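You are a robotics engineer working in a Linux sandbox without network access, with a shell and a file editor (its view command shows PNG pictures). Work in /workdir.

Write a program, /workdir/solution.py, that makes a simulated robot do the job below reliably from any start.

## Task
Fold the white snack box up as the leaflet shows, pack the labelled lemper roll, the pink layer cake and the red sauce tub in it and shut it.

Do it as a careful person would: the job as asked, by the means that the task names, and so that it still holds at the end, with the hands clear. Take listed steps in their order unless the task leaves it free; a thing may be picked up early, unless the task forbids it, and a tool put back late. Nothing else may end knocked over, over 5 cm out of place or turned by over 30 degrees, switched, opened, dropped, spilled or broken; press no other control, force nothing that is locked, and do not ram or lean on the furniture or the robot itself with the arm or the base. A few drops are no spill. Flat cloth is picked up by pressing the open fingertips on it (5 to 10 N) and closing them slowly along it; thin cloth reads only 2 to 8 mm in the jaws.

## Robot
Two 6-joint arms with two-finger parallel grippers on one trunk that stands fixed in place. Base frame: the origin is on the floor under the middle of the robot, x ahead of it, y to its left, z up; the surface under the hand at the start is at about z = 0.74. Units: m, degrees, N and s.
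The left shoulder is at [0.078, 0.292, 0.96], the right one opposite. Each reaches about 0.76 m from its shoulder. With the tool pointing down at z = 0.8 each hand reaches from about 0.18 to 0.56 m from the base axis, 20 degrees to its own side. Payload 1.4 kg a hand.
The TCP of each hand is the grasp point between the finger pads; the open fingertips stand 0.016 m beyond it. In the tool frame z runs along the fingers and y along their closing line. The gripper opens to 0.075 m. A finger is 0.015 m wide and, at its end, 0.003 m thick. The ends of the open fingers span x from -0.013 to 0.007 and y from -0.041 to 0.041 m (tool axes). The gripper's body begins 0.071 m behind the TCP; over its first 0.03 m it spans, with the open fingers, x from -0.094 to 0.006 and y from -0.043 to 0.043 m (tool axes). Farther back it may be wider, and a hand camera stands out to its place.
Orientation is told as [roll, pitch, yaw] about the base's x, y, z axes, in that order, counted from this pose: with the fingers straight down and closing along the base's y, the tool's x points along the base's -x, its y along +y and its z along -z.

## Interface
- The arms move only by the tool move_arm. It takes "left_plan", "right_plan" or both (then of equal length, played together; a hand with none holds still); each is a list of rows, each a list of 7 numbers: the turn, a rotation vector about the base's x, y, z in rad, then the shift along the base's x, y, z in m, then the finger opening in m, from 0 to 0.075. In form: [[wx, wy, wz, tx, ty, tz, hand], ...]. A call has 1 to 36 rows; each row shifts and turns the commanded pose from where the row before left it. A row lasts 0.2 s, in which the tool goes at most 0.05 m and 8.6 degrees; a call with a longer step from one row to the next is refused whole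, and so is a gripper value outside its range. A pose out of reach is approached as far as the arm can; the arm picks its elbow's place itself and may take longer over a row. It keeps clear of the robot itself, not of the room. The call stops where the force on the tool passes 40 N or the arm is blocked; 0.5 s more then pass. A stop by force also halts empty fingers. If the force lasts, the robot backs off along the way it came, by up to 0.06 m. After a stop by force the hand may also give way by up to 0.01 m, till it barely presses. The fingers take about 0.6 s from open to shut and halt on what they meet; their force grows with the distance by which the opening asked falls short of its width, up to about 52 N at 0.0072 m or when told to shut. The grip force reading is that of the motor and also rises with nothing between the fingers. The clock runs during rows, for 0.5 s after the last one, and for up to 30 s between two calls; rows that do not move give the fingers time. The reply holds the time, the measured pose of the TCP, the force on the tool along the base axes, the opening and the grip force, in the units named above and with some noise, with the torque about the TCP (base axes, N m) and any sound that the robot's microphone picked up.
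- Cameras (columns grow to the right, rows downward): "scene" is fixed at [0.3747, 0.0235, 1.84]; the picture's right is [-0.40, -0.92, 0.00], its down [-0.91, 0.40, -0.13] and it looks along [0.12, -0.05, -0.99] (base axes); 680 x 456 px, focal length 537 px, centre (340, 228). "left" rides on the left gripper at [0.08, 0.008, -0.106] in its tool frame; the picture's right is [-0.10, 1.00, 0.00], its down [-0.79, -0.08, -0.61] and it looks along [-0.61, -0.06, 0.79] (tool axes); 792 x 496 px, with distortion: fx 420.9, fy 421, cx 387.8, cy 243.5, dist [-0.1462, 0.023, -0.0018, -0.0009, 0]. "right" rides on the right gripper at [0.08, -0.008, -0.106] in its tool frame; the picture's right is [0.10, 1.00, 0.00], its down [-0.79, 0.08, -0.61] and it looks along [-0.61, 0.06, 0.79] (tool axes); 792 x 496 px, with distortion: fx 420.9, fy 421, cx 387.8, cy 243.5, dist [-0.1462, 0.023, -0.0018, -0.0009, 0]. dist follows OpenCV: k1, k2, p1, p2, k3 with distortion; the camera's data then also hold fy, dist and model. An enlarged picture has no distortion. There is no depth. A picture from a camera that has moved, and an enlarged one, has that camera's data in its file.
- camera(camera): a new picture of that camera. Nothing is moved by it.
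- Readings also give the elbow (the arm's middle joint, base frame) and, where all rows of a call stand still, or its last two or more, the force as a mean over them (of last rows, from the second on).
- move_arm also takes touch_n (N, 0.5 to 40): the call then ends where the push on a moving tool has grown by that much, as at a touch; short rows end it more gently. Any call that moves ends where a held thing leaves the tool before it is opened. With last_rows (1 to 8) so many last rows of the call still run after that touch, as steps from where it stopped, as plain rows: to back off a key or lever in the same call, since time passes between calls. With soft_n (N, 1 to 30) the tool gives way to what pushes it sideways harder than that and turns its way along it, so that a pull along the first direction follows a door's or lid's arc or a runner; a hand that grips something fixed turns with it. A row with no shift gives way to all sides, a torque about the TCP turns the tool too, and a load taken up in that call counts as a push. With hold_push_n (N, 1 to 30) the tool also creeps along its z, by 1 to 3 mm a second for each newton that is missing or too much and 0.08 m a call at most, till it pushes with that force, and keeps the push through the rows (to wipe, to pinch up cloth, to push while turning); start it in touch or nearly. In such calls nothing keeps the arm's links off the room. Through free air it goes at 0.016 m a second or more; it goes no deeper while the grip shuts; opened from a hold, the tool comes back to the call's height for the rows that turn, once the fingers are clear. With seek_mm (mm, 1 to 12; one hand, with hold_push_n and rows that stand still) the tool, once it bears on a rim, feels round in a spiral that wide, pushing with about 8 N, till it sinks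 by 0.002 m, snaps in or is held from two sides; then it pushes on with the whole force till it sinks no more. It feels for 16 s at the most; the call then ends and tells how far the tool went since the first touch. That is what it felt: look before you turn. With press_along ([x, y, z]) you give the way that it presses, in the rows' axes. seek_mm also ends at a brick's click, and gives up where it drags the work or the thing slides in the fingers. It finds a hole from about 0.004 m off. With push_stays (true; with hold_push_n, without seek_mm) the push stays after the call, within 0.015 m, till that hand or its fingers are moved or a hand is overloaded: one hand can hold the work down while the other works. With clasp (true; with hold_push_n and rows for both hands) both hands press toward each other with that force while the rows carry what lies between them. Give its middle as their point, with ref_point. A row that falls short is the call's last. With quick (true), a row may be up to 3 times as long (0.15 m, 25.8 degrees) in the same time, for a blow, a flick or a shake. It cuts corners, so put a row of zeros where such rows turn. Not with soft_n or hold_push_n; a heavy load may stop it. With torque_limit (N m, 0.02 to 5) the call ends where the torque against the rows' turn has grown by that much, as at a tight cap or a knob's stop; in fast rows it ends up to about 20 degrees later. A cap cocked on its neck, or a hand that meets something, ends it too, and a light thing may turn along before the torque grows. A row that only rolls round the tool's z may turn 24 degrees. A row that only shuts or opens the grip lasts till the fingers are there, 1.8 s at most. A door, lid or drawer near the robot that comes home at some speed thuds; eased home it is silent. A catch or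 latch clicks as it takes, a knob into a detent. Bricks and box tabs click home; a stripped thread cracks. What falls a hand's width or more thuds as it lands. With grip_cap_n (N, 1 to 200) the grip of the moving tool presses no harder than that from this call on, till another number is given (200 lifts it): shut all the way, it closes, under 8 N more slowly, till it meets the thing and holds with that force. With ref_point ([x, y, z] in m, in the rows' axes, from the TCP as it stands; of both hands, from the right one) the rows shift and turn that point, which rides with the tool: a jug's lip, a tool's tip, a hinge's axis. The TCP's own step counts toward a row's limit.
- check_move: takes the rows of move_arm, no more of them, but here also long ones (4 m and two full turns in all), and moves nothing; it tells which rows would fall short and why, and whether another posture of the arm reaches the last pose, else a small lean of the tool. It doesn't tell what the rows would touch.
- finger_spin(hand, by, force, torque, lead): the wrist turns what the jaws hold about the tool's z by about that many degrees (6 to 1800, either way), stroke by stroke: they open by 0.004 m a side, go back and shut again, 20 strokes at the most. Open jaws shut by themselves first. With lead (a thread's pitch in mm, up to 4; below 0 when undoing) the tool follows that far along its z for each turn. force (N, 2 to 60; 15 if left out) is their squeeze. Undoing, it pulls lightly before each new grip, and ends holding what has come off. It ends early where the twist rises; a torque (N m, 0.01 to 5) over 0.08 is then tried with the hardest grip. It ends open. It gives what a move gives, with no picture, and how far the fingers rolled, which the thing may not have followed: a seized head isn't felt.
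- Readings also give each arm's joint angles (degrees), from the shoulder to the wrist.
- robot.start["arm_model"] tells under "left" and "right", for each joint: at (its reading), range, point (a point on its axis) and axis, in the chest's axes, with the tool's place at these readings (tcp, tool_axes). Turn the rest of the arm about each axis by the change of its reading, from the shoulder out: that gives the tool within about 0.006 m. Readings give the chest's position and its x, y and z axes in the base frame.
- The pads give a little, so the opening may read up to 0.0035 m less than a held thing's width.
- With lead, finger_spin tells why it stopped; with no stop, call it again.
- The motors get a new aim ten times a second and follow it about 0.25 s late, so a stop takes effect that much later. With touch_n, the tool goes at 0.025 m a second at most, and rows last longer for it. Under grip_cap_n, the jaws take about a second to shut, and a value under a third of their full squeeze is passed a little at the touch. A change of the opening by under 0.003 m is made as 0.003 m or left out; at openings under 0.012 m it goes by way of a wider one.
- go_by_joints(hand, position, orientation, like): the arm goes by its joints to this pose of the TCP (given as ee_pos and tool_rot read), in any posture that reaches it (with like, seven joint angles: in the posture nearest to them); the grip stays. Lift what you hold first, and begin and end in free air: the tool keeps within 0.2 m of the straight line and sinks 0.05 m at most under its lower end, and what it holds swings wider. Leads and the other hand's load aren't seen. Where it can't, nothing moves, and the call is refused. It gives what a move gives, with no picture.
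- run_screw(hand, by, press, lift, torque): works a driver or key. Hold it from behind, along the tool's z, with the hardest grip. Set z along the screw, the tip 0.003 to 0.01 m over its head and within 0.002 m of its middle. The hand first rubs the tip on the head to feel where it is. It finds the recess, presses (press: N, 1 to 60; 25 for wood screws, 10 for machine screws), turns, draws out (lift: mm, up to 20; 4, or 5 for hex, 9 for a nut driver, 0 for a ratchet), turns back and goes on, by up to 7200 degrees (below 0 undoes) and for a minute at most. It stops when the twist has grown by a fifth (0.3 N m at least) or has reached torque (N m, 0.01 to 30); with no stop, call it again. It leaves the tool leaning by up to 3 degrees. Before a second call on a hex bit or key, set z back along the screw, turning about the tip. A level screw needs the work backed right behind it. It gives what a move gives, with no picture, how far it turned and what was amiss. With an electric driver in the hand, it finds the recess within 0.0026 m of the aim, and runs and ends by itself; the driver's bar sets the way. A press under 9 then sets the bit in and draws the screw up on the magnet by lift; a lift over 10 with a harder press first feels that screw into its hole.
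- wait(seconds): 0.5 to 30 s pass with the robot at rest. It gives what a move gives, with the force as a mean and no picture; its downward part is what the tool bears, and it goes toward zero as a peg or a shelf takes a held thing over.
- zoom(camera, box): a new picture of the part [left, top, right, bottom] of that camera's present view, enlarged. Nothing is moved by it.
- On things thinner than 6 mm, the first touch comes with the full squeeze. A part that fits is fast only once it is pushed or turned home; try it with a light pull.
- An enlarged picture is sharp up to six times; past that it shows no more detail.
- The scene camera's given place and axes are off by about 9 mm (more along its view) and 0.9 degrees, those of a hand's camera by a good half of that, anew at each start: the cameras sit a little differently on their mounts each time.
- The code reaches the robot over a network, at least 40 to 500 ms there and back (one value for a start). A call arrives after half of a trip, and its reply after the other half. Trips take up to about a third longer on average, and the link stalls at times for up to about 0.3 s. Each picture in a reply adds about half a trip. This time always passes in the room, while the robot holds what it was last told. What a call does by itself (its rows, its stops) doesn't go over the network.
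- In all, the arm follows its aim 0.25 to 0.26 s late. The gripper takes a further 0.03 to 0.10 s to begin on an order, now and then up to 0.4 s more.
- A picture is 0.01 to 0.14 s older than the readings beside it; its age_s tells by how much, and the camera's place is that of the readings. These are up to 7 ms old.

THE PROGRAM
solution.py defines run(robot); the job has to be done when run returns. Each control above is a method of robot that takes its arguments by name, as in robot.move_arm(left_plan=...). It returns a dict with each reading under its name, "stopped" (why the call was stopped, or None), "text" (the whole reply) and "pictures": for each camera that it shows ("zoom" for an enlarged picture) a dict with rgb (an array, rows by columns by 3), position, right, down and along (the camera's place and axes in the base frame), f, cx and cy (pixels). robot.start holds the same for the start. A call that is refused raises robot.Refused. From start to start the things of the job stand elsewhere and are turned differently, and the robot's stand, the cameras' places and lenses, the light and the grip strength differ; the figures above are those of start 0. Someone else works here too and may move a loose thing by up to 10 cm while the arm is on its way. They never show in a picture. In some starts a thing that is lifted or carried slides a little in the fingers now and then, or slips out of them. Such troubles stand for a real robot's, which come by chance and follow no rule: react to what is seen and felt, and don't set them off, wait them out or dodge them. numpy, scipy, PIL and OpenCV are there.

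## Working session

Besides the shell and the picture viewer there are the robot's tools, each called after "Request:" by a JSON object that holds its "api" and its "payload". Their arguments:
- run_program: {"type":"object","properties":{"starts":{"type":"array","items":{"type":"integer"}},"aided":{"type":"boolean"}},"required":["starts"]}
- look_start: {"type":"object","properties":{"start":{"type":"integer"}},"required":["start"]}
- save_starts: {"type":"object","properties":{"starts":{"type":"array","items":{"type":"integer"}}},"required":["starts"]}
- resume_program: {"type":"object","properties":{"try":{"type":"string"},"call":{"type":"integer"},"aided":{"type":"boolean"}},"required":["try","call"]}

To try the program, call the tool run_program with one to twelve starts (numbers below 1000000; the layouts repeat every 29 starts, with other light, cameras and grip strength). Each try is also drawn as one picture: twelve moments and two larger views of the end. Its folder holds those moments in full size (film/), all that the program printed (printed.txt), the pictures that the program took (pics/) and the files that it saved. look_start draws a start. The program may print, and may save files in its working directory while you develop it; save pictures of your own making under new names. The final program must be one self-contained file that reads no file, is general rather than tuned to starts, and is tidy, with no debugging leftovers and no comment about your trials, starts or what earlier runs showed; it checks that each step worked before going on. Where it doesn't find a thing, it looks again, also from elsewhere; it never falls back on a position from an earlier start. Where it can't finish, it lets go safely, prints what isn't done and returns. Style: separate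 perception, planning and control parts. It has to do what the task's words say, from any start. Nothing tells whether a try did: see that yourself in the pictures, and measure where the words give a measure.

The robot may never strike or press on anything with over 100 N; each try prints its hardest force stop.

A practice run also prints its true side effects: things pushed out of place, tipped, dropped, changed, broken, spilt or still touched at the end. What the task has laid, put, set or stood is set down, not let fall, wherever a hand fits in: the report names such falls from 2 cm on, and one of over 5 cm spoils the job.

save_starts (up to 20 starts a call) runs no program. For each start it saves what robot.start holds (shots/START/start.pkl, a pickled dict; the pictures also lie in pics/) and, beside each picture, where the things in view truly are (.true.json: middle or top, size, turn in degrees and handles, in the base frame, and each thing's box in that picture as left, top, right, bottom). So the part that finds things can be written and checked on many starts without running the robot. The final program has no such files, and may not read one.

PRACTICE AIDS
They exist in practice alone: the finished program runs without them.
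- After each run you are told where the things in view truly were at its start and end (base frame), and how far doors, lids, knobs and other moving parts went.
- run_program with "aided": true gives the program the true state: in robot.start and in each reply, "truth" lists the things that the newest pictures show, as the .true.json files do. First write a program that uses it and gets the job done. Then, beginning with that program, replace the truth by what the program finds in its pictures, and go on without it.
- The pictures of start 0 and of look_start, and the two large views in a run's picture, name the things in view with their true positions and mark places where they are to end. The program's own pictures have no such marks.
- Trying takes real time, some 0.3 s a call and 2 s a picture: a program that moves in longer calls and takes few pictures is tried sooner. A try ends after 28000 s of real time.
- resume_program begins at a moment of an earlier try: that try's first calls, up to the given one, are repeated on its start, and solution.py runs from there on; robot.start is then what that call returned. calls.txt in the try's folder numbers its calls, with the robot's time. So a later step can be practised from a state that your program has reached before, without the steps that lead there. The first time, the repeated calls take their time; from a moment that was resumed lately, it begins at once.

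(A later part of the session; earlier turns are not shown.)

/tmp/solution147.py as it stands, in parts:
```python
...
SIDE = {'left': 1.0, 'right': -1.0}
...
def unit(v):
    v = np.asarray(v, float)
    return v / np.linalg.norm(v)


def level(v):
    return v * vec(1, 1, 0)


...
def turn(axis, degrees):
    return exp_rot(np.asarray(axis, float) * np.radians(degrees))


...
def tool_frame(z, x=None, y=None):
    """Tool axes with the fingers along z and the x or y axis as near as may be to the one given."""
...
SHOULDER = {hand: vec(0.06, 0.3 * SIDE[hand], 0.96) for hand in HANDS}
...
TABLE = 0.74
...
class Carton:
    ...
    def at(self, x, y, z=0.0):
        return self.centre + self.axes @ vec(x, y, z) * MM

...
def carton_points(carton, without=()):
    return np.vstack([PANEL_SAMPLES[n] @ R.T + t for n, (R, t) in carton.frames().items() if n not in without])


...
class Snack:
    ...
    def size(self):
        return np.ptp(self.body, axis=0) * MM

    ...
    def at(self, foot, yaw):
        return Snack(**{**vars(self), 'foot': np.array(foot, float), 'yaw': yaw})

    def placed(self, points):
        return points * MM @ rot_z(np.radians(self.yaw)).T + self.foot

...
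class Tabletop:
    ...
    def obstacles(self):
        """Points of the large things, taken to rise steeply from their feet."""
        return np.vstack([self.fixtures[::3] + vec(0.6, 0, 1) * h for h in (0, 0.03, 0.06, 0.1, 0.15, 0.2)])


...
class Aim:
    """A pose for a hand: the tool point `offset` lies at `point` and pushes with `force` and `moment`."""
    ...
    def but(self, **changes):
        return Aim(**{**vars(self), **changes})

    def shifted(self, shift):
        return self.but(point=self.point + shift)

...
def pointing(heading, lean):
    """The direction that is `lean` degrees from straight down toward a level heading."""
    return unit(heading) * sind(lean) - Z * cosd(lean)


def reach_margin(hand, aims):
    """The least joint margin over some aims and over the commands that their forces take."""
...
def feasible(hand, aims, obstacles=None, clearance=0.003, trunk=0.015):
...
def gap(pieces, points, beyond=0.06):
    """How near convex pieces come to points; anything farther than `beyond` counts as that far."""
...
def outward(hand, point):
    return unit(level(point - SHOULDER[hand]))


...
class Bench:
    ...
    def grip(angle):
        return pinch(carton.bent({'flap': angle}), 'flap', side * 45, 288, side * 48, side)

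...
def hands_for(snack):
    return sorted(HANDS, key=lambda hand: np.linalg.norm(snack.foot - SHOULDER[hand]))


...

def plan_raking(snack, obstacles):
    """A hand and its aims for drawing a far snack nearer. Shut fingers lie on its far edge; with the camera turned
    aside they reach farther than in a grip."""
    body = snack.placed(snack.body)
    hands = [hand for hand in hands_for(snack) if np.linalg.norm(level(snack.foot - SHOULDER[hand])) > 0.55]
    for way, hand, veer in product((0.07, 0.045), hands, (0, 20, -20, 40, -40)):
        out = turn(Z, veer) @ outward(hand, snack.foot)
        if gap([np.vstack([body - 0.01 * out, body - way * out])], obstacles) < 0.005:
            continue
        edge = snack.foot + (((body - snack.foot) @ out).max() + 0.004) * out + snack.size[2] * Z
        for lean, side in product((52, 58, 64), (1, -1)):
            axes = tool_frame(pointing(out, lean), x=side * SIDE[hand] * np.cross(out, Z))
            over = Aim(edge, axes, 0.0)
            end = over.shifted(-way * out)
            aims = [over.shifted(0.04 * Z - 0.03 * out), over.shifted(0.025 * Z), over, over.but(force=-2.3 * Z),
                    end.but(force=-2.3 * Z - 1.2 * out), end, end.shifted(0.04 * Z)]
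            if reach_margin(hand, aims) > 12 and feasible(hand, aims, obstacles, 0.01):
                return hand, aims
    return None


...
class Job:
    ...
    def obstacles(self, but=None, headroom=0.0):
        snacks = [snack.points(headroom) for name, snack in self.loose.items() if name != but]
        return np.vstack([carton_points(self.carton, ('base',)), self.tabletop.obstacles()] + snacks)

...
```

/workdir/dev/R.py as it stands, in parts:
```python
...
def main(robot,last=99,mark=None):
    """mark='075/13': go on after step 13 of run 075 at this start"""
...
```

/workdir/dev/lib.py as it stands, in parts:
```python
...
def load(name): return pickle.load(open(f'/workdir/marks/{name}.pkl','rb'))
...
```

View /workdir/view/a.png

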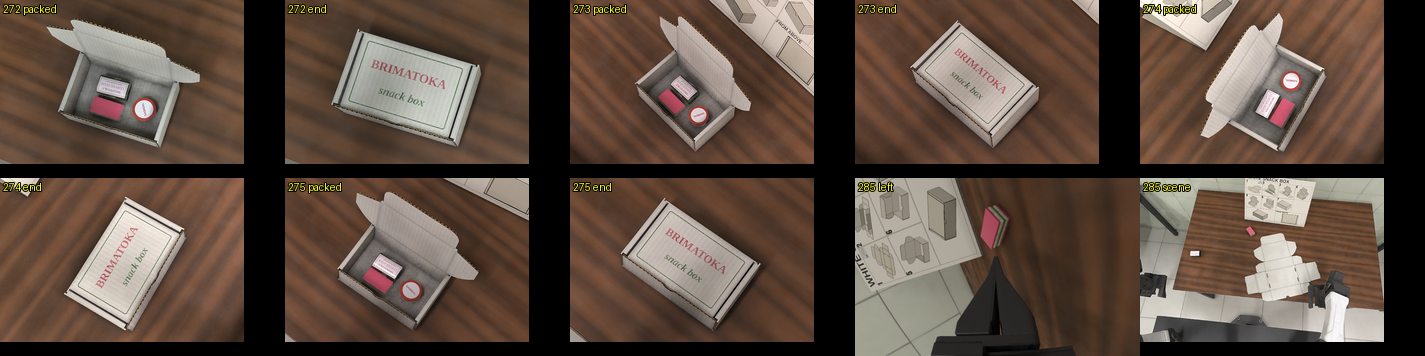

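```bash
cd /workdir; python3 - <<'E'
import sys,re; sys.path.insert(0,'tools')
s=open('src/d_plan.py').read()
i=s.index('def plan_raking')
s=s[:i]+'''def raking_spots(snack, out):
    """Places for the fingertips on a snack that is drawn against `out`: its far edge, then its top, but not so near
    to the front that it would tip over."""
    edge = ((snack.placed(snack.body) - snack.foot) @ out).max()
    half = min(edge, *snack.size[:2] / 2 / (abs(turn(Z, -snack.yaw) @ out)[:2] + 1e-9))
    return [snack.foot + beyond * out + snack.size[2] * Z for beyond in (edge + 0.004, half / 2, 0, -half / 2)
            if half + beyond > 0.65 * snack.size[2]]


def plan_raking(snack, obstacles):
    """A hand and its aims for drawing a far snack nearer. Shut fingers lie on it; with the camera turned aside
    they reach farther than in a grip."""
    body = snack.placed(snack.body)
    hands = [hand for hand in hands_for(snack) if np.linalg.norm(level(snack.foot - SHOULDER[hand])) > 0.55]
    for rank, way, hand, veer in product(range(4), (0.07, 0.045), hands, (0, 20, -20, 40, -40)):
        out = turn(Z, veer) @ outward(hand, snack.foot)
        if gap([np.vstack([body - 0.01 * out, body - way * out])], obstacles) < 0.005:
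            continue
        for spot, lean, side in product(raking_spots(snack, out)[rank:rank + 1], (52, 58, 64), (1, -1)):
            over = Aim(spot, tool_frame(pointing(out, lean), x=side * SIDE[hand] * np.cross(out, Z)), 0.0)
            end = over.shifted(-way * out)
            aims = [over.shifted(0.04 * Z - 0.03 * out), over.shifted(0.025 * Z), over, over.but(force=-2.3 * Z),
                    end.but(force=-2.3 * Z - 1.2 * out), end, end.shifted(0.04 * Z)]
            if reach_margin(hand, aims) > 12 - 3 * rank and feasible(hand, aims, obstacles, 0.01):
                return hand, aims
    return None
'''
open('src/d_plan.py','w').write(s)
E
python3 tools/build.py; cat > /tmp/rk.py <<'E'
import sys,pickle; sys.path.insert(0,'/workdir/dev')
from H import *
J=pickle.load(open('/workdir/runs/146_start488/0.pkl','rb'))['J']
for name in ('layer cake','lemper roll'):
  for yaw in (-47,-22,23,68):
    out='%s yaw %d:'%(name,yaw)
    for d in (0.70,0.72,0.73,0.74,0.75,0.76,0.77):
        foot=level(SHOULDER['left'])+d*(turn(Z,-20)@X)+TABLE*Z
        s=J.loose[name].at(foot,yaw); r=plan_raking(s,np.vstack([carton_points(J.carton,('base',)),J.tabletop.obstacles()]))
        out+=' %.2f '%d+('none' if not r else '%s%+.0f'%(r[0][0],(r[1][2].point-foot)@unit(level(r[1][2].point-r[1][5].point))*1e3))
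    print(out)
E
python3 /tmp/rk.py; cat > solution.py <<'E'
import sys,os; sys.path.insert(0,'/workdir/dev')
from R import *
def run(robot): main(robot,last=1)
E
```

```text
layer cake yaw -47: 0.70 l+32 0.72 l+37 0.73 l+24 0.74 l+9 0.75 l+0 0.76 none 0.77 none
layer cake yaw -22: 0.70 l+21 0.72 l+21 0.73 l+8 0.74 l+8 0.75 l+0 0.76 none 0.77 none
layer cake yaw 23: 0.70 l+36 0.72 l+30 0.73 l+11 0.74 l+11 0.75 l+0 0.76 l-17 0.77 l-17
layer cake yaw 68: 0.70 l+35 0.72 l+15 0.73 l+15 0.74 l+16 0.75 l+0 0.76 l-15 0.77 l-16
lemper roll yaw -47: 0.70 l+35 0.72 l+39 0.73 l+27 0.74 l+11 0.75 l+10 0.76 l+0 0.77 none
lemper roll yaw -22: 0.70 l+24 0.72 l+24 0.73 l+10 0.74 l+10 0.75 none 0.76 none 0.77 none
lemper roll yaw 23: 0.70 l+38 0.72 l+33 0.73 l+13 0.74 l+13 0.75 l+0 0.76 l+0 0.77 none
lemper roll yaw 68: 0.70 l+35 0.72 l+39 0.73 l+15 0.74 l+16 0.75 l+0 0.76 l+0 0.77 none
```

Request:
{"api": "run_program", "payload": {"starts": [285], "aided": true}}

```text
start 285: the program ran to its end; ended at 266 s after 169 calls; force stops 0; side effects: none; picture: runs/150_start285/film.png
truly, at the start (base frame, m): white snack box middle [0.46, -0.228, 0.741], turned -72.0 degrees; labelled lemper roll middle [0.509, 0.155, 0.757], turned 0.0 degrees; white snack box inside top [0.464, -0.226, 0.743], turned -72.0 degrees; pink layer cake middle [0.685, 0.034, 0.751], turned -47.0 degrees; red sauce tub middle [0.491, -0.54, 0.753], turned 104.0 degrees; white snack box front wall middle [0.371, -0.257, 0.741], turned to 0.0 degrees (shut 90.0, open 0.0); white snack box right front ear middle [0.41, -0.373, 0.741], turned to -0.0 degrees (shut 90.0, open 0.0); white snack box left front ear middle [0.334, -0.14, 0.741], turned to -0.0 degrees (shut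 90.0, open 0.0); white snack box right outer wall middle [0.501, -0.352, 0.741], turned to 0.0 degrees (shut 90.0, open 0.0); white snack box right wall top middle [0.512, -0.386, 0.741], turned to 0.0 degrees (shut 90.0, open 0.0); white snack box left outer wall middle [0.42, -0.103, 0.741], turned to 0.0 degrees (shut 90.0, open 0.0); white snack box right inner wall middle [0.523, -0.42, 0.741], turned to 0.0 degrees (shut 90.0, open 0.0); white snack box left wall top middle [0.409, -0.069, 0.741], turned to 0.0 degrees (shut 90.0, open 0.0); white snack box back wall middle [0.55, -0.199, 0.741], turned to -0.0 degrees (shut 90.0, open 0.0); white snack box right back ear middle [0.586, -0.316, 0.741], turned to 0.0 degrees (shut 90.0, open 0.0); white snack box left inner wall middle [0.398, -0.035, 0.741], turned to 0.0 degrees (shut 90.0, open 0.0)
truly, at the end (base frame, m): white snack box middle [0.441, 0.015, 0.742], turned 0.0 degrees; labelled lemper roll middle [0.561, 0.348, 0.757], turned 6.0 degrees; white snack box inside top [0.441, 0.019, 0.743], turned 0.0 degrees; pink layer cake middle [0.35, 0.38, 0.751], turned 73.0 degrees; red sauce tub middle [0.491, -0.54, 0.753], turned 104.0 degrees; white snack box left lid wing middle [0.331, 0.203, 0.742], turned to 0.0 degrees (shut 90.0, open 0.0); white snack box tuck flap middle [0.443, 0.29, 0.742], turned to 0.0 degrees (shut 90.0, open 0.0); white snack box lid middle [0.442, 0.201, 0.741], turned to -0.0 degrees (shut 90.0, open 0.0); white snack box left front ear middle [0.318, -0.077, 0.742], turned to 0.0 degrees (shut 90.0, open 0.0); white snack box left back ear middle [0.319, 0.108, 0.742], turned to 0.0 degrees (shut 90.0, open 0.0); white snack box front wall middle [0.441, -0.079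, 0.741], turned to 0.0 degrees (shut 90.0, open 0.0); white snack box back wall middle [0.442, 0.109, 0.742], turned to -0.0 degrees (shut 90.0, open 0.0); white snack box right lid wing middle [0.553, 0.201, 0.742], turned to 0.0 degrees (shut 90.0, open 0.0); white snack box left inner wall middle [0.239, 0.016, 0.741], turned to 0.1 degrees (shut 90.0, open 0.0); white snack box left wall top middle [0.274, 0.016, 0.741], turned to -0.1 degrees (shut 90.0, open 0.0)
truly, parts that move: white snack box front wall turns from 90 (shut) to 0 (open) degrees: 0 at the start, 0 to 0 on the way, 0 at the end; white snack box right front ear turns from 90 (shut) to 0 (open) degrees: -0 at the start, -0 to 0.1 on the way, 0.1 at the end; white snack box left front ear turns from 90 (shut) to 0 (open) degrees: -0 at the start, -0 to -0 on the way, 0 at the end; white snack box right outer wall turns from 90 (shut) to 0 (open) degrees: 0 at the start, 0 to 0 on the way, 0 at the end; white snack box right wall top turns from 90 (shut) to 0 (open) degrees: 0 at the start, 0 to 0 on the way, -0 at the end; white snack box left outer wall turns from 90 (shut) to 0 (open) degrees: 0 at the start, 0 to 0 on the way, 0 at the end; white snack box right inner wall turns from 90 (shut) to 0 (open) degrees: 0 at the start, 0 to 0 on the way, 0 at the end; white snack box left wall top turns from 90 (shut) to 0 (open) degrees: 0 at the start, -0.1 to 0 on the way, -0.1 at the end
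ok | setbacks 0 | lid=-0.0 flap=0.0
```

```bash
cd /workdir; sed -n '/^== 1 /,$p' runs/150_start285/log.txt | cut -c1-170 | grep -v "blank\|slid" | head -40
```

```text
[9s 0.83 w178][10s 0.85 w384]#35 snacks [0.8] roll at [509 155] err(10,-18,0) z0 tilt0 open [75.0, 75.0]
#37 seen 0.76 open [75.0, 75.0]
#39 seen 0.71 roll at [509 155] err(6,-15,0) z0 tilt0 open [75.0, 75.0]
  NOTE 42 stopped in row 9 (left hand): the held thing left the tool; the commanded pose is now the measured one
#43 gripped roll at [509 155] err(6,-15,-2) z0 tilt0 open [54.8, 75.0]
#44 has force 1.7 share 0.40 open [54.8, 75.0]
#46 has force 1.6 share 0.41 roll at [561 348] err(-46,-208,-8) z12 tilt0 open [54.8, 75.0]
#48 set down roll at [561 348] err(-46,-208,-8) z0 tilt0 open [54.8, 75.0]
#52 snacks [0.81] roll at [561 348] err(19,-21,-2) z0 tilt0 open [74.8, 75.0]
[11s 0.83 w178][12s 0.86 w385]#55 snacks [0.84] cake at [685  34] err(6,-24,-1) z0 tilt0 open [74.8, 75.0]
#57 seen 0.77 open [16.7, 75.0]
#59 set down raked cake at [626  55] err(64,-42,-4) z0 tilt0 open [0.0, 75.0]
#61 snacks [0.86] cake at [626  55] err(7,-23,-2) z0 tilt0 open [74.8, 75.0]
#63 seen 0.81 open [74.8, 75.0]
#65 seen 0.72 cake at [626  55] err(5,-19,-2) z0 tilt0 open [74.8, 75.0]
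#68 gripped cake at [625  54] err(7,-20,-2) z0 tilt0 open [56.3, 75.0]
#69 has force 2.1 share 0.38 open [56.3, 75.0]
#71 has force 1.3 share 0.46 cake at [351 380] err(281,-346,59) z12 tilt1 open [56.3, 75.0]
#73 set down cake at [350 380] err(282,-346,59) z0 tilt0 open [56.3, 75.0]
#76 snacks [0.93] cake at [350 380] err(21,-13,-1) z0 tilt0 open [75.0, 75.0]
[13s 0.83 w178][14s 0.86 w385]#88 snacks [0.94]  tub at [ 491 -540] err(-15,-13,0) z0 tilt0 open [75.0, 75.0]
[29s 0.76 w184][30s 0.80 w366]#131 snacks [0.81] roll at [561 348] err(19,-20,-3) z0 tilt0 open [75.0, 74.6]
[31s 0.76 w184][32s 0.80 w366]#134 snacks [0.92] cake at [350 380] err(21,-12,-1) z0 tilt0 open [75.0, 74.6]
[33s 0.76 w184][34s 0.80 w366]#145 snacks [0.95]  tub at [ 491 -540] err(-15,-13,0) z0 tilt0 open [75.0, 74.6]
[35l 0.85 w303][36l 0.68 w304][37l 0.86 w186][38l 0.85 w174][39l 0.76 w322][40r 0.84 w241][41r 0.71 w352][42r 0.86 w180][43r 0.81 w215][44r 0.78 w300][45s 0.80 w365]#168 
MARK 1 call 168 t=265
END ok | 
```

```bash
cd /workdir && cat solution.py && ls -la dev/solution147.py /tmp/solution147.py && diff -r /tmp/src147 src | head -150 && cat /tmp/stub.py && cat dev/R.py
```

```text
import sys,os; sys.path.insert(0,'/workdir/dev')
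from R import *
def run(robot): main(robot,last=1)
-rw-r--r-- 1 agent agent 136866 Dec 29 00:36 /tmp/solution147.py
-rw-r--r-- 1 agent agent 136866 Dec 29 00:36 dev/solution147.py
diff -r /tmp/src147/d_plan.py src/d_plan.py
790a791,799
> def raking_spots(snack, out):
>     """Places for the fingertips on a snack that is drawn against `out`: its far edge, then its top, but not so near
>     to the front that it would tip over."""
>     edge = ((snack.placed(snack.body) - snack.foot) @ out).max()
>     half = min(edge, *snack.size[:2] / 2 / (abs(turn(Z, -snack.yaw) @ out)[:2] + 1e-9))
>     return [snack.foot + beyond * out + snack.size[2] * Z for beyond in (edge + 0.004, half / 2, 0, -half / 2)
>             if half + beyond > 0.65 * snack.size[2]]
> 
> 
792,793c801,802
<     """A hand and its aims for drawing a far snack nearer. Shut fingers lie on its far edge; with the camera turned
<     aside they reach farther than in a grip."""
---
>     """A hand and its aims for drawing a far snack nearer. Shut fingers lie on it; with the camera turned aside
>     they reach farther than in a grip."""
796c805
<     for way, hand, veer in product((0.07, 0.045), hands, (0, 20, -20, 40, -40)):
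---
>     for rank, way, hand, veer in product(range(4), (0.07, 0.045), hands, (0, 20, -20, 40, -40)):
800,803c809,810
<         edge = snack.foot + (((body - snack.foot) @ out).max() + 0.004) * out + snack.size[2] * Z
<         for lean, side in product((52, 58, 64), (1, -1)):
<             axes = tool_frame(pointing(out, lean), x=side * SIDE[hand] * np.cross(out, Z))
<             over = Aim(edge, axes, 0.0)
---
>         for spot, lean, side in product(raking_spots(snack, out)[rank:rank + 1], (52, 58, 64), (1, -1)):
>             over = Aim(spot, tool_frame(pointing(out, lean), x=side * SIDE[hand] * np.cross(out, Z)), 0.0)
807c814
<             if reach_margin(hand, aims) > 12 and feasible(hand, aims, obstacles, 0.01):
---
>             if reach_margin(hand, aims) > 12 - 3 * rank and feasible(hand, aims, obstacles, 0.01):
import sys,os; sys.path.insert(0,'/workdir/dev')
from R import *
def run(robot): main(robot)
"""step runner with logging for the whole pipeline"""
import pickle,sys,time,os,traceback,contextlib,glob
from H import *
SN={'lemper roll':'labelled lemper roll','layer cake':'pink layer cake','sauce tub':'red sauce tub'}
class Run:
    def __init__(s,robot,mark=None):
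        if mark:
            m=pickle.load(open('/workdir/runs/'+mark+'.pkl','rb')); s.spy=Spy(robot,m['n'],m['start'],m['true'],m['box']); s.spy.things=m['things']; s.J=m['J']
            s.J.arms.robot=s.J.eyes.robot=s.spy
        else:
            s.spy=Spy(robot); s.J=Job(s.spy)
        s.A,s.E,s.I=s.J.arms,s.J.estimate,s.J.eyes; s.last=dict(s.spy.true); s.k=0; s.said={}; s.hook()
    def hook(s):
        s.J.note=s.note
        def refine(view,*a,**k):
            f=Eyes.refine(s.I,view,*a,**k); s.k+=1
            g=f or s.E.fit_carton(view,s.E.robot_cover(view),s.E.x,a[0] if a else NEAR_SEARCH)
            print('[%d%s %s%s]'%(s.k,view.camera[0],g and '%.2f w%d'%(g.score,g.weight.sum()),'' if f else ' REJECTED'),end=''); Image.fromarray(draw_fit(view,g,s.E.robot_cover(view))).save('fit%02d.jpg'%s.k); return f
        s.I.refine=refine
    def mark(s,name):
        J=s.J; J.arms.robot=J.eyes.robot=None; del J.note,s.I.refine
        pickle.dump(dict(n=s.spy.n,start=s.spy.start,true=s.spy.true,box=s.spy.box,things=s.spy.things,J=J),open('%s.pkl'%name,'wb'))
        J.arms.robot=J.eyes.robot=s.spy; s.hook(); print('MARK',name,'call',s.spy.n,'t=%.0f'%getattr(s.spy,'time',0))
    def note(s,text):
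        C=s.E.carton()
        if text.startswith('setback'): print('!!',' < '.join('%s:%d'%(x.name,x.lineno) for x in traceback.extract_tb(sys.exc_info()[2])[:0:-1]))
        if text.startswith('measured'):
            k=eval(text[9:text.rindex(' ')]) if '(' in text else text.split()[1]; v=text.split()[-1]; text='measured %s %s true %s'%(tag(k),v[:4],s.spy.angles(k))
        if not text.startswith(('snacks','seen','gripped','set down','trouble','has force')): Lab.note(s,text)
        else:
            print('#%d %s'%(s.spy.n,text),end='')
            for n,k in s.J.loose.items():
                t=s.spy.things.get(SN[n]); key=(tuple(k.foot),t and tuple(t['centre'])); same=s.said.get(n)==key; s.said[n]=key
                if t and not same: print(' %s at %s err(%.0f,%.0f,%.0f) z%.0f tilt%s'%(n[-4:],(np.array(t['centre'][:2])*1e3).round().astype(int),*((k.foot-t['centre'])[:2]*1e3),0 if k.round else wrap(k.yaw-t['yaw'],180),(t['centre'][2]-TABLE-k.size[2]/2)*1e3,t.get('tilt')),end='')
            print(' open',[round(s.A.opening(h)*1e3,1) for h in HANDS])
        if text=='looked':
            bad=['%s %.0f/%.0f'%(tag(k),C.bends[k],v) for k,v in s.spy.true.items() if abs(C.bends[k]-v)>5 and k in s.spy.seen]
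            if bad: print('      est/true',', '.join(bad))
def main(robot,last=99,mark=None):
    """mark='075/13': go on after step 13 of run 075 at this start"""
    with open('log.txt','w',buffering=1) as f, contextlib.redirect_stdout(f):
        R=Run(robot,mark and mark.replace('/','_start%s/'%os.getcwd().split('start')[-1])); first=int(mark.split('/')[1])+1 if mark else 0; res='ok'
        for i,(name,step) in list(enumerate(job_steps(R.J)))[first:last+1]:
            print('==',i,name)
            try: R.J.persist(step); R.mark(i)
            except Exception as e:
                print('!!',' < '.join('%s:%d'%(x.name,x.lineno) for x in traceback.extract_tb(e.__traceback__)[:1:-1]),repr(e)); res='FAILED in %d %s at call %d: %r'%(i,name,R.spy.n,e); R.I.view('scene'); R.note('failed'); break
            if i==0: T=R.J.tabletop; print('side',R.J.bench.side); m=np.dstack([T.bare*90+(T.extent>0)*60,(T.extent>0)*100,T.covered*80]).astype(np.uint8); m[T.cells(T.fixtures)]=255; Image.fromarray(m[::-1,::-1]).save('map.png')
        R.I.view('scene'); print('END',res,'|',R.spy.angles())
    print(res,'| setbacks',open('log.txt').read().count('setback:'),'|',R.spy.angles(*[k for k in ('lid','flap') if k in R.spy.true]))
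```

```bash
cd /workdir && tail -40 runs/149_start285/printed.txt; cat runs/149_start285/calls.txt | cut -c1-160 | sed -n 1,160p
```

```text
Trying again: the layer cake is not where it was.
Trying again: the layer cake cannot be moved aside.
Trying again: the layer cake cannot be moved aside.
Trying again: the layer cake cannot be moved aside.
Trying again: the layer cake cannot be moved aside.
Trying again: the layer cake cannot be moved aside.
Trying again: the layer cake cannot be moved aside.
Trying again: the layer cake cannot be moved aside.
Trying again: the layer cake cannot be moved aside.
Trying again: the layer cake cannot be moved aside.
Trying again: the layer cake cannot be moved aside.
Trying again: the layer cake cannot be moved aside.
Trying again: the layer cake cannot be moved aside.
Trying again: the layer cake cannot be moved aside.
Trying again: the layer cake cannot be moved aside.
Trying again: the layer cake cannot be moved aside.
Trying again: the layer cake cannot be moved aside.
Trying again: the layer cake cannot be moved aside.
Trying again: the layer cake cannot be moved aside.
Trying again: the layer cake cannot be moved aside.
Trying again: the layer cake cannot be moved aside.
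Trying again: the layer cake cannot be moved aside.
Trying again: the layer cake cannot be moved aside.
Trying again: the layer cake cannot be moved aside.
Gave up: the layer cake cannot be moved aside. Not done: lay the blank out; raise the front and back walls; fold a back ear in; fold a front ear in; fold a back ear in; fold a front ear in; set the back wall upright; roll the first side wall in; roll the second side wall in; let the box go; pack the lemper roll; pack the layer cake; pack the sauce tub; bend the tuck flap; bend the right wing; bend the left wing; shut the lid.
1 1.5 s move_arm
2 1.7 s camera
3 2.2 s zoom
4 5.9 s move_arm
5 6.7 s go_by_joints
6 6.9 s camera
7 10.2 s move_arm
8 10.4 s camera
9 15.0 s move_arm
10 15.2 s camera
11 19.1 s move_arm
12 21.0 s move_arm
13 21.9 s go_by_joints
14 22.0 s camera
15 25.1 s move_arm
16 25.2 s camera
17 28.8 s move_arm
18 29.0 s camera
19 31.5 s move_arm
20 31.6 s camera
21 31.9 s camera
22 33.4 s zoom
23 34.0 s zoom
24 34.5 s zoom
25 35.1 s camera
26 35.8 s camera
27 38.3 s move_arm
28 40.6 s move_arm
29 40.8 s zoom
30 41.4 s zoom
31 44.1 s move_arm
32 46.5 s move_arm
33 46.6 s camera
34 47.0 s zoom
35 47.2 s zoom
36 50.7 s move_arm
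37 50.9 s camera
38 52.4 s move_arm
39 52.5 s camera
40 54.0 s move_arm
41 54.9 s move_arm
42 58.1 s move_arm
43 58.9 s move_arm
44 62.8 s move_arm
45 63.7 s move_arm
46 64.6 s move_arm
47 67.2 s move_arm
48 69.8 s move_arm
49 70.6 s go_by_joints
50 70.8 s zoom
51 71.2 s camera
52 71.5 s zoom
53 71.8 s zoom
54 78.0 s move_arm
55 78.2 s camera
56 81.2 s move_arm
57 84.7 s move_arm
58 84.9 s camera
59 85.2 s zoom
60 85.5 s zoom
61 86.9 s camera
62 87.2 s zoom
63 87.5 s zoom
64 88.7 s camera
65 89.1 s zoom
66 89.3 s zoom
67 90.6 s camera
68 90.9 s zoom
69 91.2 s zoom
70 92.5 s camera
71 92.8 s zoom
72 93.1 s zoom
73 93.6 s camera
74 94.0 s zoom
75 94.2 s zoom
76 95.5 s camera
77 95.8 s zoom
78 96.0 s zoom
79 97.3 s camera
80 97.7 s zoom
81 97.9 s zoom
82 99.1 s camera
83 99.5 s zoom
84 99.8 s zoom
85 101.0 s camera
86 101.4 s zoom
87 101.7 s zoom
88 102.9 s camera
89 103.3 s zoom
90 103.6 s zoom
91 104.1 s camera
92 104.5 s zoom
93 104.8 s zoom
94 106.0 s camera
95 106.4 s zoom
96 106.6 s zoom
97 107.9 s camera
98 108.3 s zoom
99 108.6 s zoom
100 109.9 s camera
101 110.3 s zoom
102 110.5 s zoom
103 111.8 s camera
104 112.1 s zoom
105 112.4 s zoom
106 113.7 s camera
107 114.1 s zoom
108 114.3 s zoom
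109 114.8 s camera
110 115.2 s zoom
111 115.4 s zoom
112 117.2 s camera
113 117.5 s zoom
114 117.8 s zoom
115 119.3 s camera
116 119.7 s zoom
117 120.0 s zoom
118 121.5 s camera
119 121.8 s zoom
120 122.1 s zoom
121 123.5 s camera
122 123.9 s zoom
123 124.2 s zoom
124 125.7 s camera
125 126.1 s zoom
126 126.4 s zoom
127 126.9 s camera
128 127.3 s zoom
129 127.6 s zoom
130 129.1 s camera
131 129.6 s zoom
132 129.8 s zoom
133 131.2 s camera
134 131.5 s zoom
135 131.8 s zoom
136 133.1 s camera
137 133.4 s zoom
138 133.7 s zoom
139 135.0 s camera
140 135.3 s zoom
141 135.7 s zoom
```

```bash
cd /workdir && cp dev/solution147.py solution.py && wc -l src/*.py && sed -n 700,830p src/d_plan.py
```

```text
   163 src/a_math.py
   254 src/b_model.py
   531 src/c_vision.py
   816 src/d_plan.py
   170 src/e_control.py
   106 src/f_senses.py
   791 src/g_job.py
  2831 total
    return snack.at(vec(*snack.foot[:2], TABLE + height), snack.yaw)


def hands_for(snack):
    return sorted(HANDS, key=lambda hand: np.linalg.norm(snack.foot - SHOULDER[hand]))


def packing_grips(snack, obstacles):
    """The grips on a snack that will also fit into the box, each with its slot."""
    for hand in hands_for(snack):
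        for slot in SLOTS[snack.name]:
            handy = bearing(outward(hand, snack.foot)) - 90 - snack.yaw
            for heading in ([handy + d for d in (0, 30, -30, 60, -60, 90, -90)] if snack.round else (90, 270)):
                grip = Grip(hand, heading, *slot[3:])
                if grip.reaches(snack, obstacles):
                    yield grip, slot[:3]


def surely_packable(snack, obstacles):
    """Whether there is a grip for packing a snack even if it comes to stand a little off its place."""
    return all(any(packing_grips(snack.at(snack.foot + shift * X, snack.yaw + twist), obstacles))
               for shift, twist in ((-0.008, 4), (-0.008, -4), (0.008, 0)))


def plan_packing(snack, carton, obstacles, skip=0):
    """A grip and the snack's stations: low to the box, up, over its wall and down into the snack's slot."""
    for grip, (x, y, heading) in islice(packing_grips(snack, obstacles), skip, None):
        yaw = carton.yaw + heading - grip.heading
        over, within, slot = (snack.at(carton.at(x, y - back, z), yaw) for back, z in ((20, 0), (8, 40), (0, 3)))
        asides = [snack.at(carton.at(-x * SIDE[grip.hand], y), yaw) for x, y in ((165, -25), (200, -35))] + [snack]
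        for berth, high, aside, low in product((0.025, 0.012), (0.1, 0.082), asides, (0.015, 0.048)):
            stations = [snack, lifted(snack, low), lifted(aside, low), lifted(aside, high),
                        lifted(over, high), within, slot]
            if grip.can_carry(stations, obstacles) and grip.passes(stations[:4], carton_points(carton), berth):
                return grip, stations
    return None


def any_grips(snack, obstacles):
    """All grips that reach a snack: those by its ends and the squarest first."""
    headings = ([(h, 0) for h in range(0, 360, 30)] if snack.round else
                [(h + d, abs(d) / 8) for h in (90, 270) for d in (0, 12, -12)]
                + [(h + d, abs(d) / 15 + 6) for h in (0, 180) for d in (0, 15, -15, 30, -30)])
    postures = ([(lean, tilt, 0) for lean in (-30, -15, 0, 15, 28, 38, 46) for tilt in (0, 6, -6, 12, -12)]
                + [(MOST_LEAN, 0, share) for share in (0, 0.5, 0.85)])
    grips = [(cost + abs(tilt) / 10 + abs(lean - 15) / 25 + 24 * share ** 2 + rank,
              Grip(hand, heading, lean, tilt, share * snack.size[int(abs(sind(heading)) < 0.75)] / 2))
             for rank, hand in enumerate(hands_for(snack)) for heading, cost in headings
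             for lean, tilt, share in postures]
    return (grip for _, grip in sorted(grips, key=lambda pair: pair[0])
            if grip.bite(snack) > 0.006 and grip.reaches(snack, obstacles))


def crowding(feet, swept, others):
    """How far places fall short of leaving room for the work and for fingers between the snacks."""
    short = np.maximum(0.05 - cKDTree(swept[:, :2]).query(feet[..., :2])[0], 0)
    return short + sum(np.maximum(0.095 - np.linalg.norm(feet - other.foot, axis=-1), 0) for other in others)


def lowest_way(grip, snack, parked, obstacles):
    """Stations from one place to another: just off the bare table, but well above anything that lies on it."""
    for height, clearance in ((0.012, 0.02), (0.03, 0.02), (0.045, 0.004)):
        stations = [snack, lifted(snack, height), lifted(parked, height), parked]
        passage = np.vstack([station.placed(station.body) for station in stations[1:3]])
        if gap([passage], obstacles) >= clearance and grip.can_carry(stations, obstacles):
            return stations
    return None


def plan_parking(snack, others, swept, tabletop, obstacles, skip=0):
    """A grip and the stations that bring a snack to a free place, turned so that it can be packed from there."""
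    feet = MAP_POINTS[::4, ::4].reshape(-1, 3)
    known = tabletop.bare[tabletop.cells(feet)] | (np.linalg.norm(feet - snack.foot, axis=1) < 0.06)
    feet = feet[known & (tabletop.inset(feet) > 0.04) & (cKDTree(obstacles).query(feet)[0] > 0.045)]
    grips = list(islice(any_grips(snack, obstacles), 12 + 2 * skip))
    for grip in grips[2 * skip:] + grips[:2 * skip]:
        out = np.linalg.norm(level(feet - SHOULDER[grip.hand]), axis=1)
        cost = (20 * crowding(feet, swept, others) + 0.3 * np.linalg.norm(feet - snack.foot, axis=1)
                + 2 * np.maximum(abs(out - 0.42) - 0.12, 0)
                + 3 * np.maximum(0.07 - tabletop.inset(feet), 0) + 99 * (out > 0.61))
        for foot in feet[np.argsort(cost)[:40]]:
            for twist in (0, 30, -30, 60, -60):
                yaw = bearing(foot - SHOULDER[grip.hand]) + twist * SIDE[grip.hand] - 90
                for parked in (snack.at(foot, yaw + flip) for flip in ([-grip.heading] if snack.round else (90, 270))):
                    if grip.reaches(parked, obstacles) and surely_packable(parked, obstacles):
                        stations = lowest_way(grip, snack, parked, obstacles)
                        if stations:
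                            return grip, stations
    return None


def raking_spots(snack, out):
    """Places for the fingertips on a snack that is drawn against `out`: its far edge, then its top, but not so near
    to the front that it would tip over."""
    edge = ((snack.placed(snack.body) - snack.foot) @ out).max()
    half = min(edge, *snack.size[:2] / 2 / (abs(turn(Z, -snack.yaw) @ out)[:2] + 1e-9))
    return [snack.foot + beyond * out + snack.size[2] * Z for beyond in (edge + 0.004, half / 2, 0, -half / 2)
            if half + beyond > 0.65 * snack.size[2]]


def plan_raking(snack, obstacles):
    """A hand and its aims for drawing a far snack nearer. Shut fingers lie on it; with the camera turned aside
    they reach farther than in a grip."""
    body = snack.placed(snack.body)
    hands = [hand for hand in hands_for(snack) if np.linalg.norm(level(snack.foot - SHOULDER[hand])) > 0.55]
    for rank, way, hand, veer in product(range(4), (0.07, 0.045), hands, (0, 20, -20, 40, -40)):
        out = turn(Z, veer) @ outward(hand, snack.foot)
        if gap([np.vstack([body - 0.01 * out, body - way * out])], obstacles) < 0.005:
            continue
        for spot, lean, side in product(raking_spots(snack, out)[rank:rank + 1], (52, 58, 64), (1, -1)):
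            over = Aim(spot, tool_frame(pointing(out, lean), x=side * SIDE[hand] * np.cross(out, Z)), 0.0)
            end = over.shifted(-way * out)
            aims = [over.shifted(0.04 * Z - 0.03 * out), over.shifted(0.025 * Z), over, over.but(force=-2.3 * Z),
                    end.but(force=-2.3 * Z - 1.2 * out), end, end.shifted(0.04 * Z)]
            if reach_margin(hand, aims) > 12 - 3 * rank and feasible(hand, aims, obstacles, 0.01):
                return hand, aims
    return None
```

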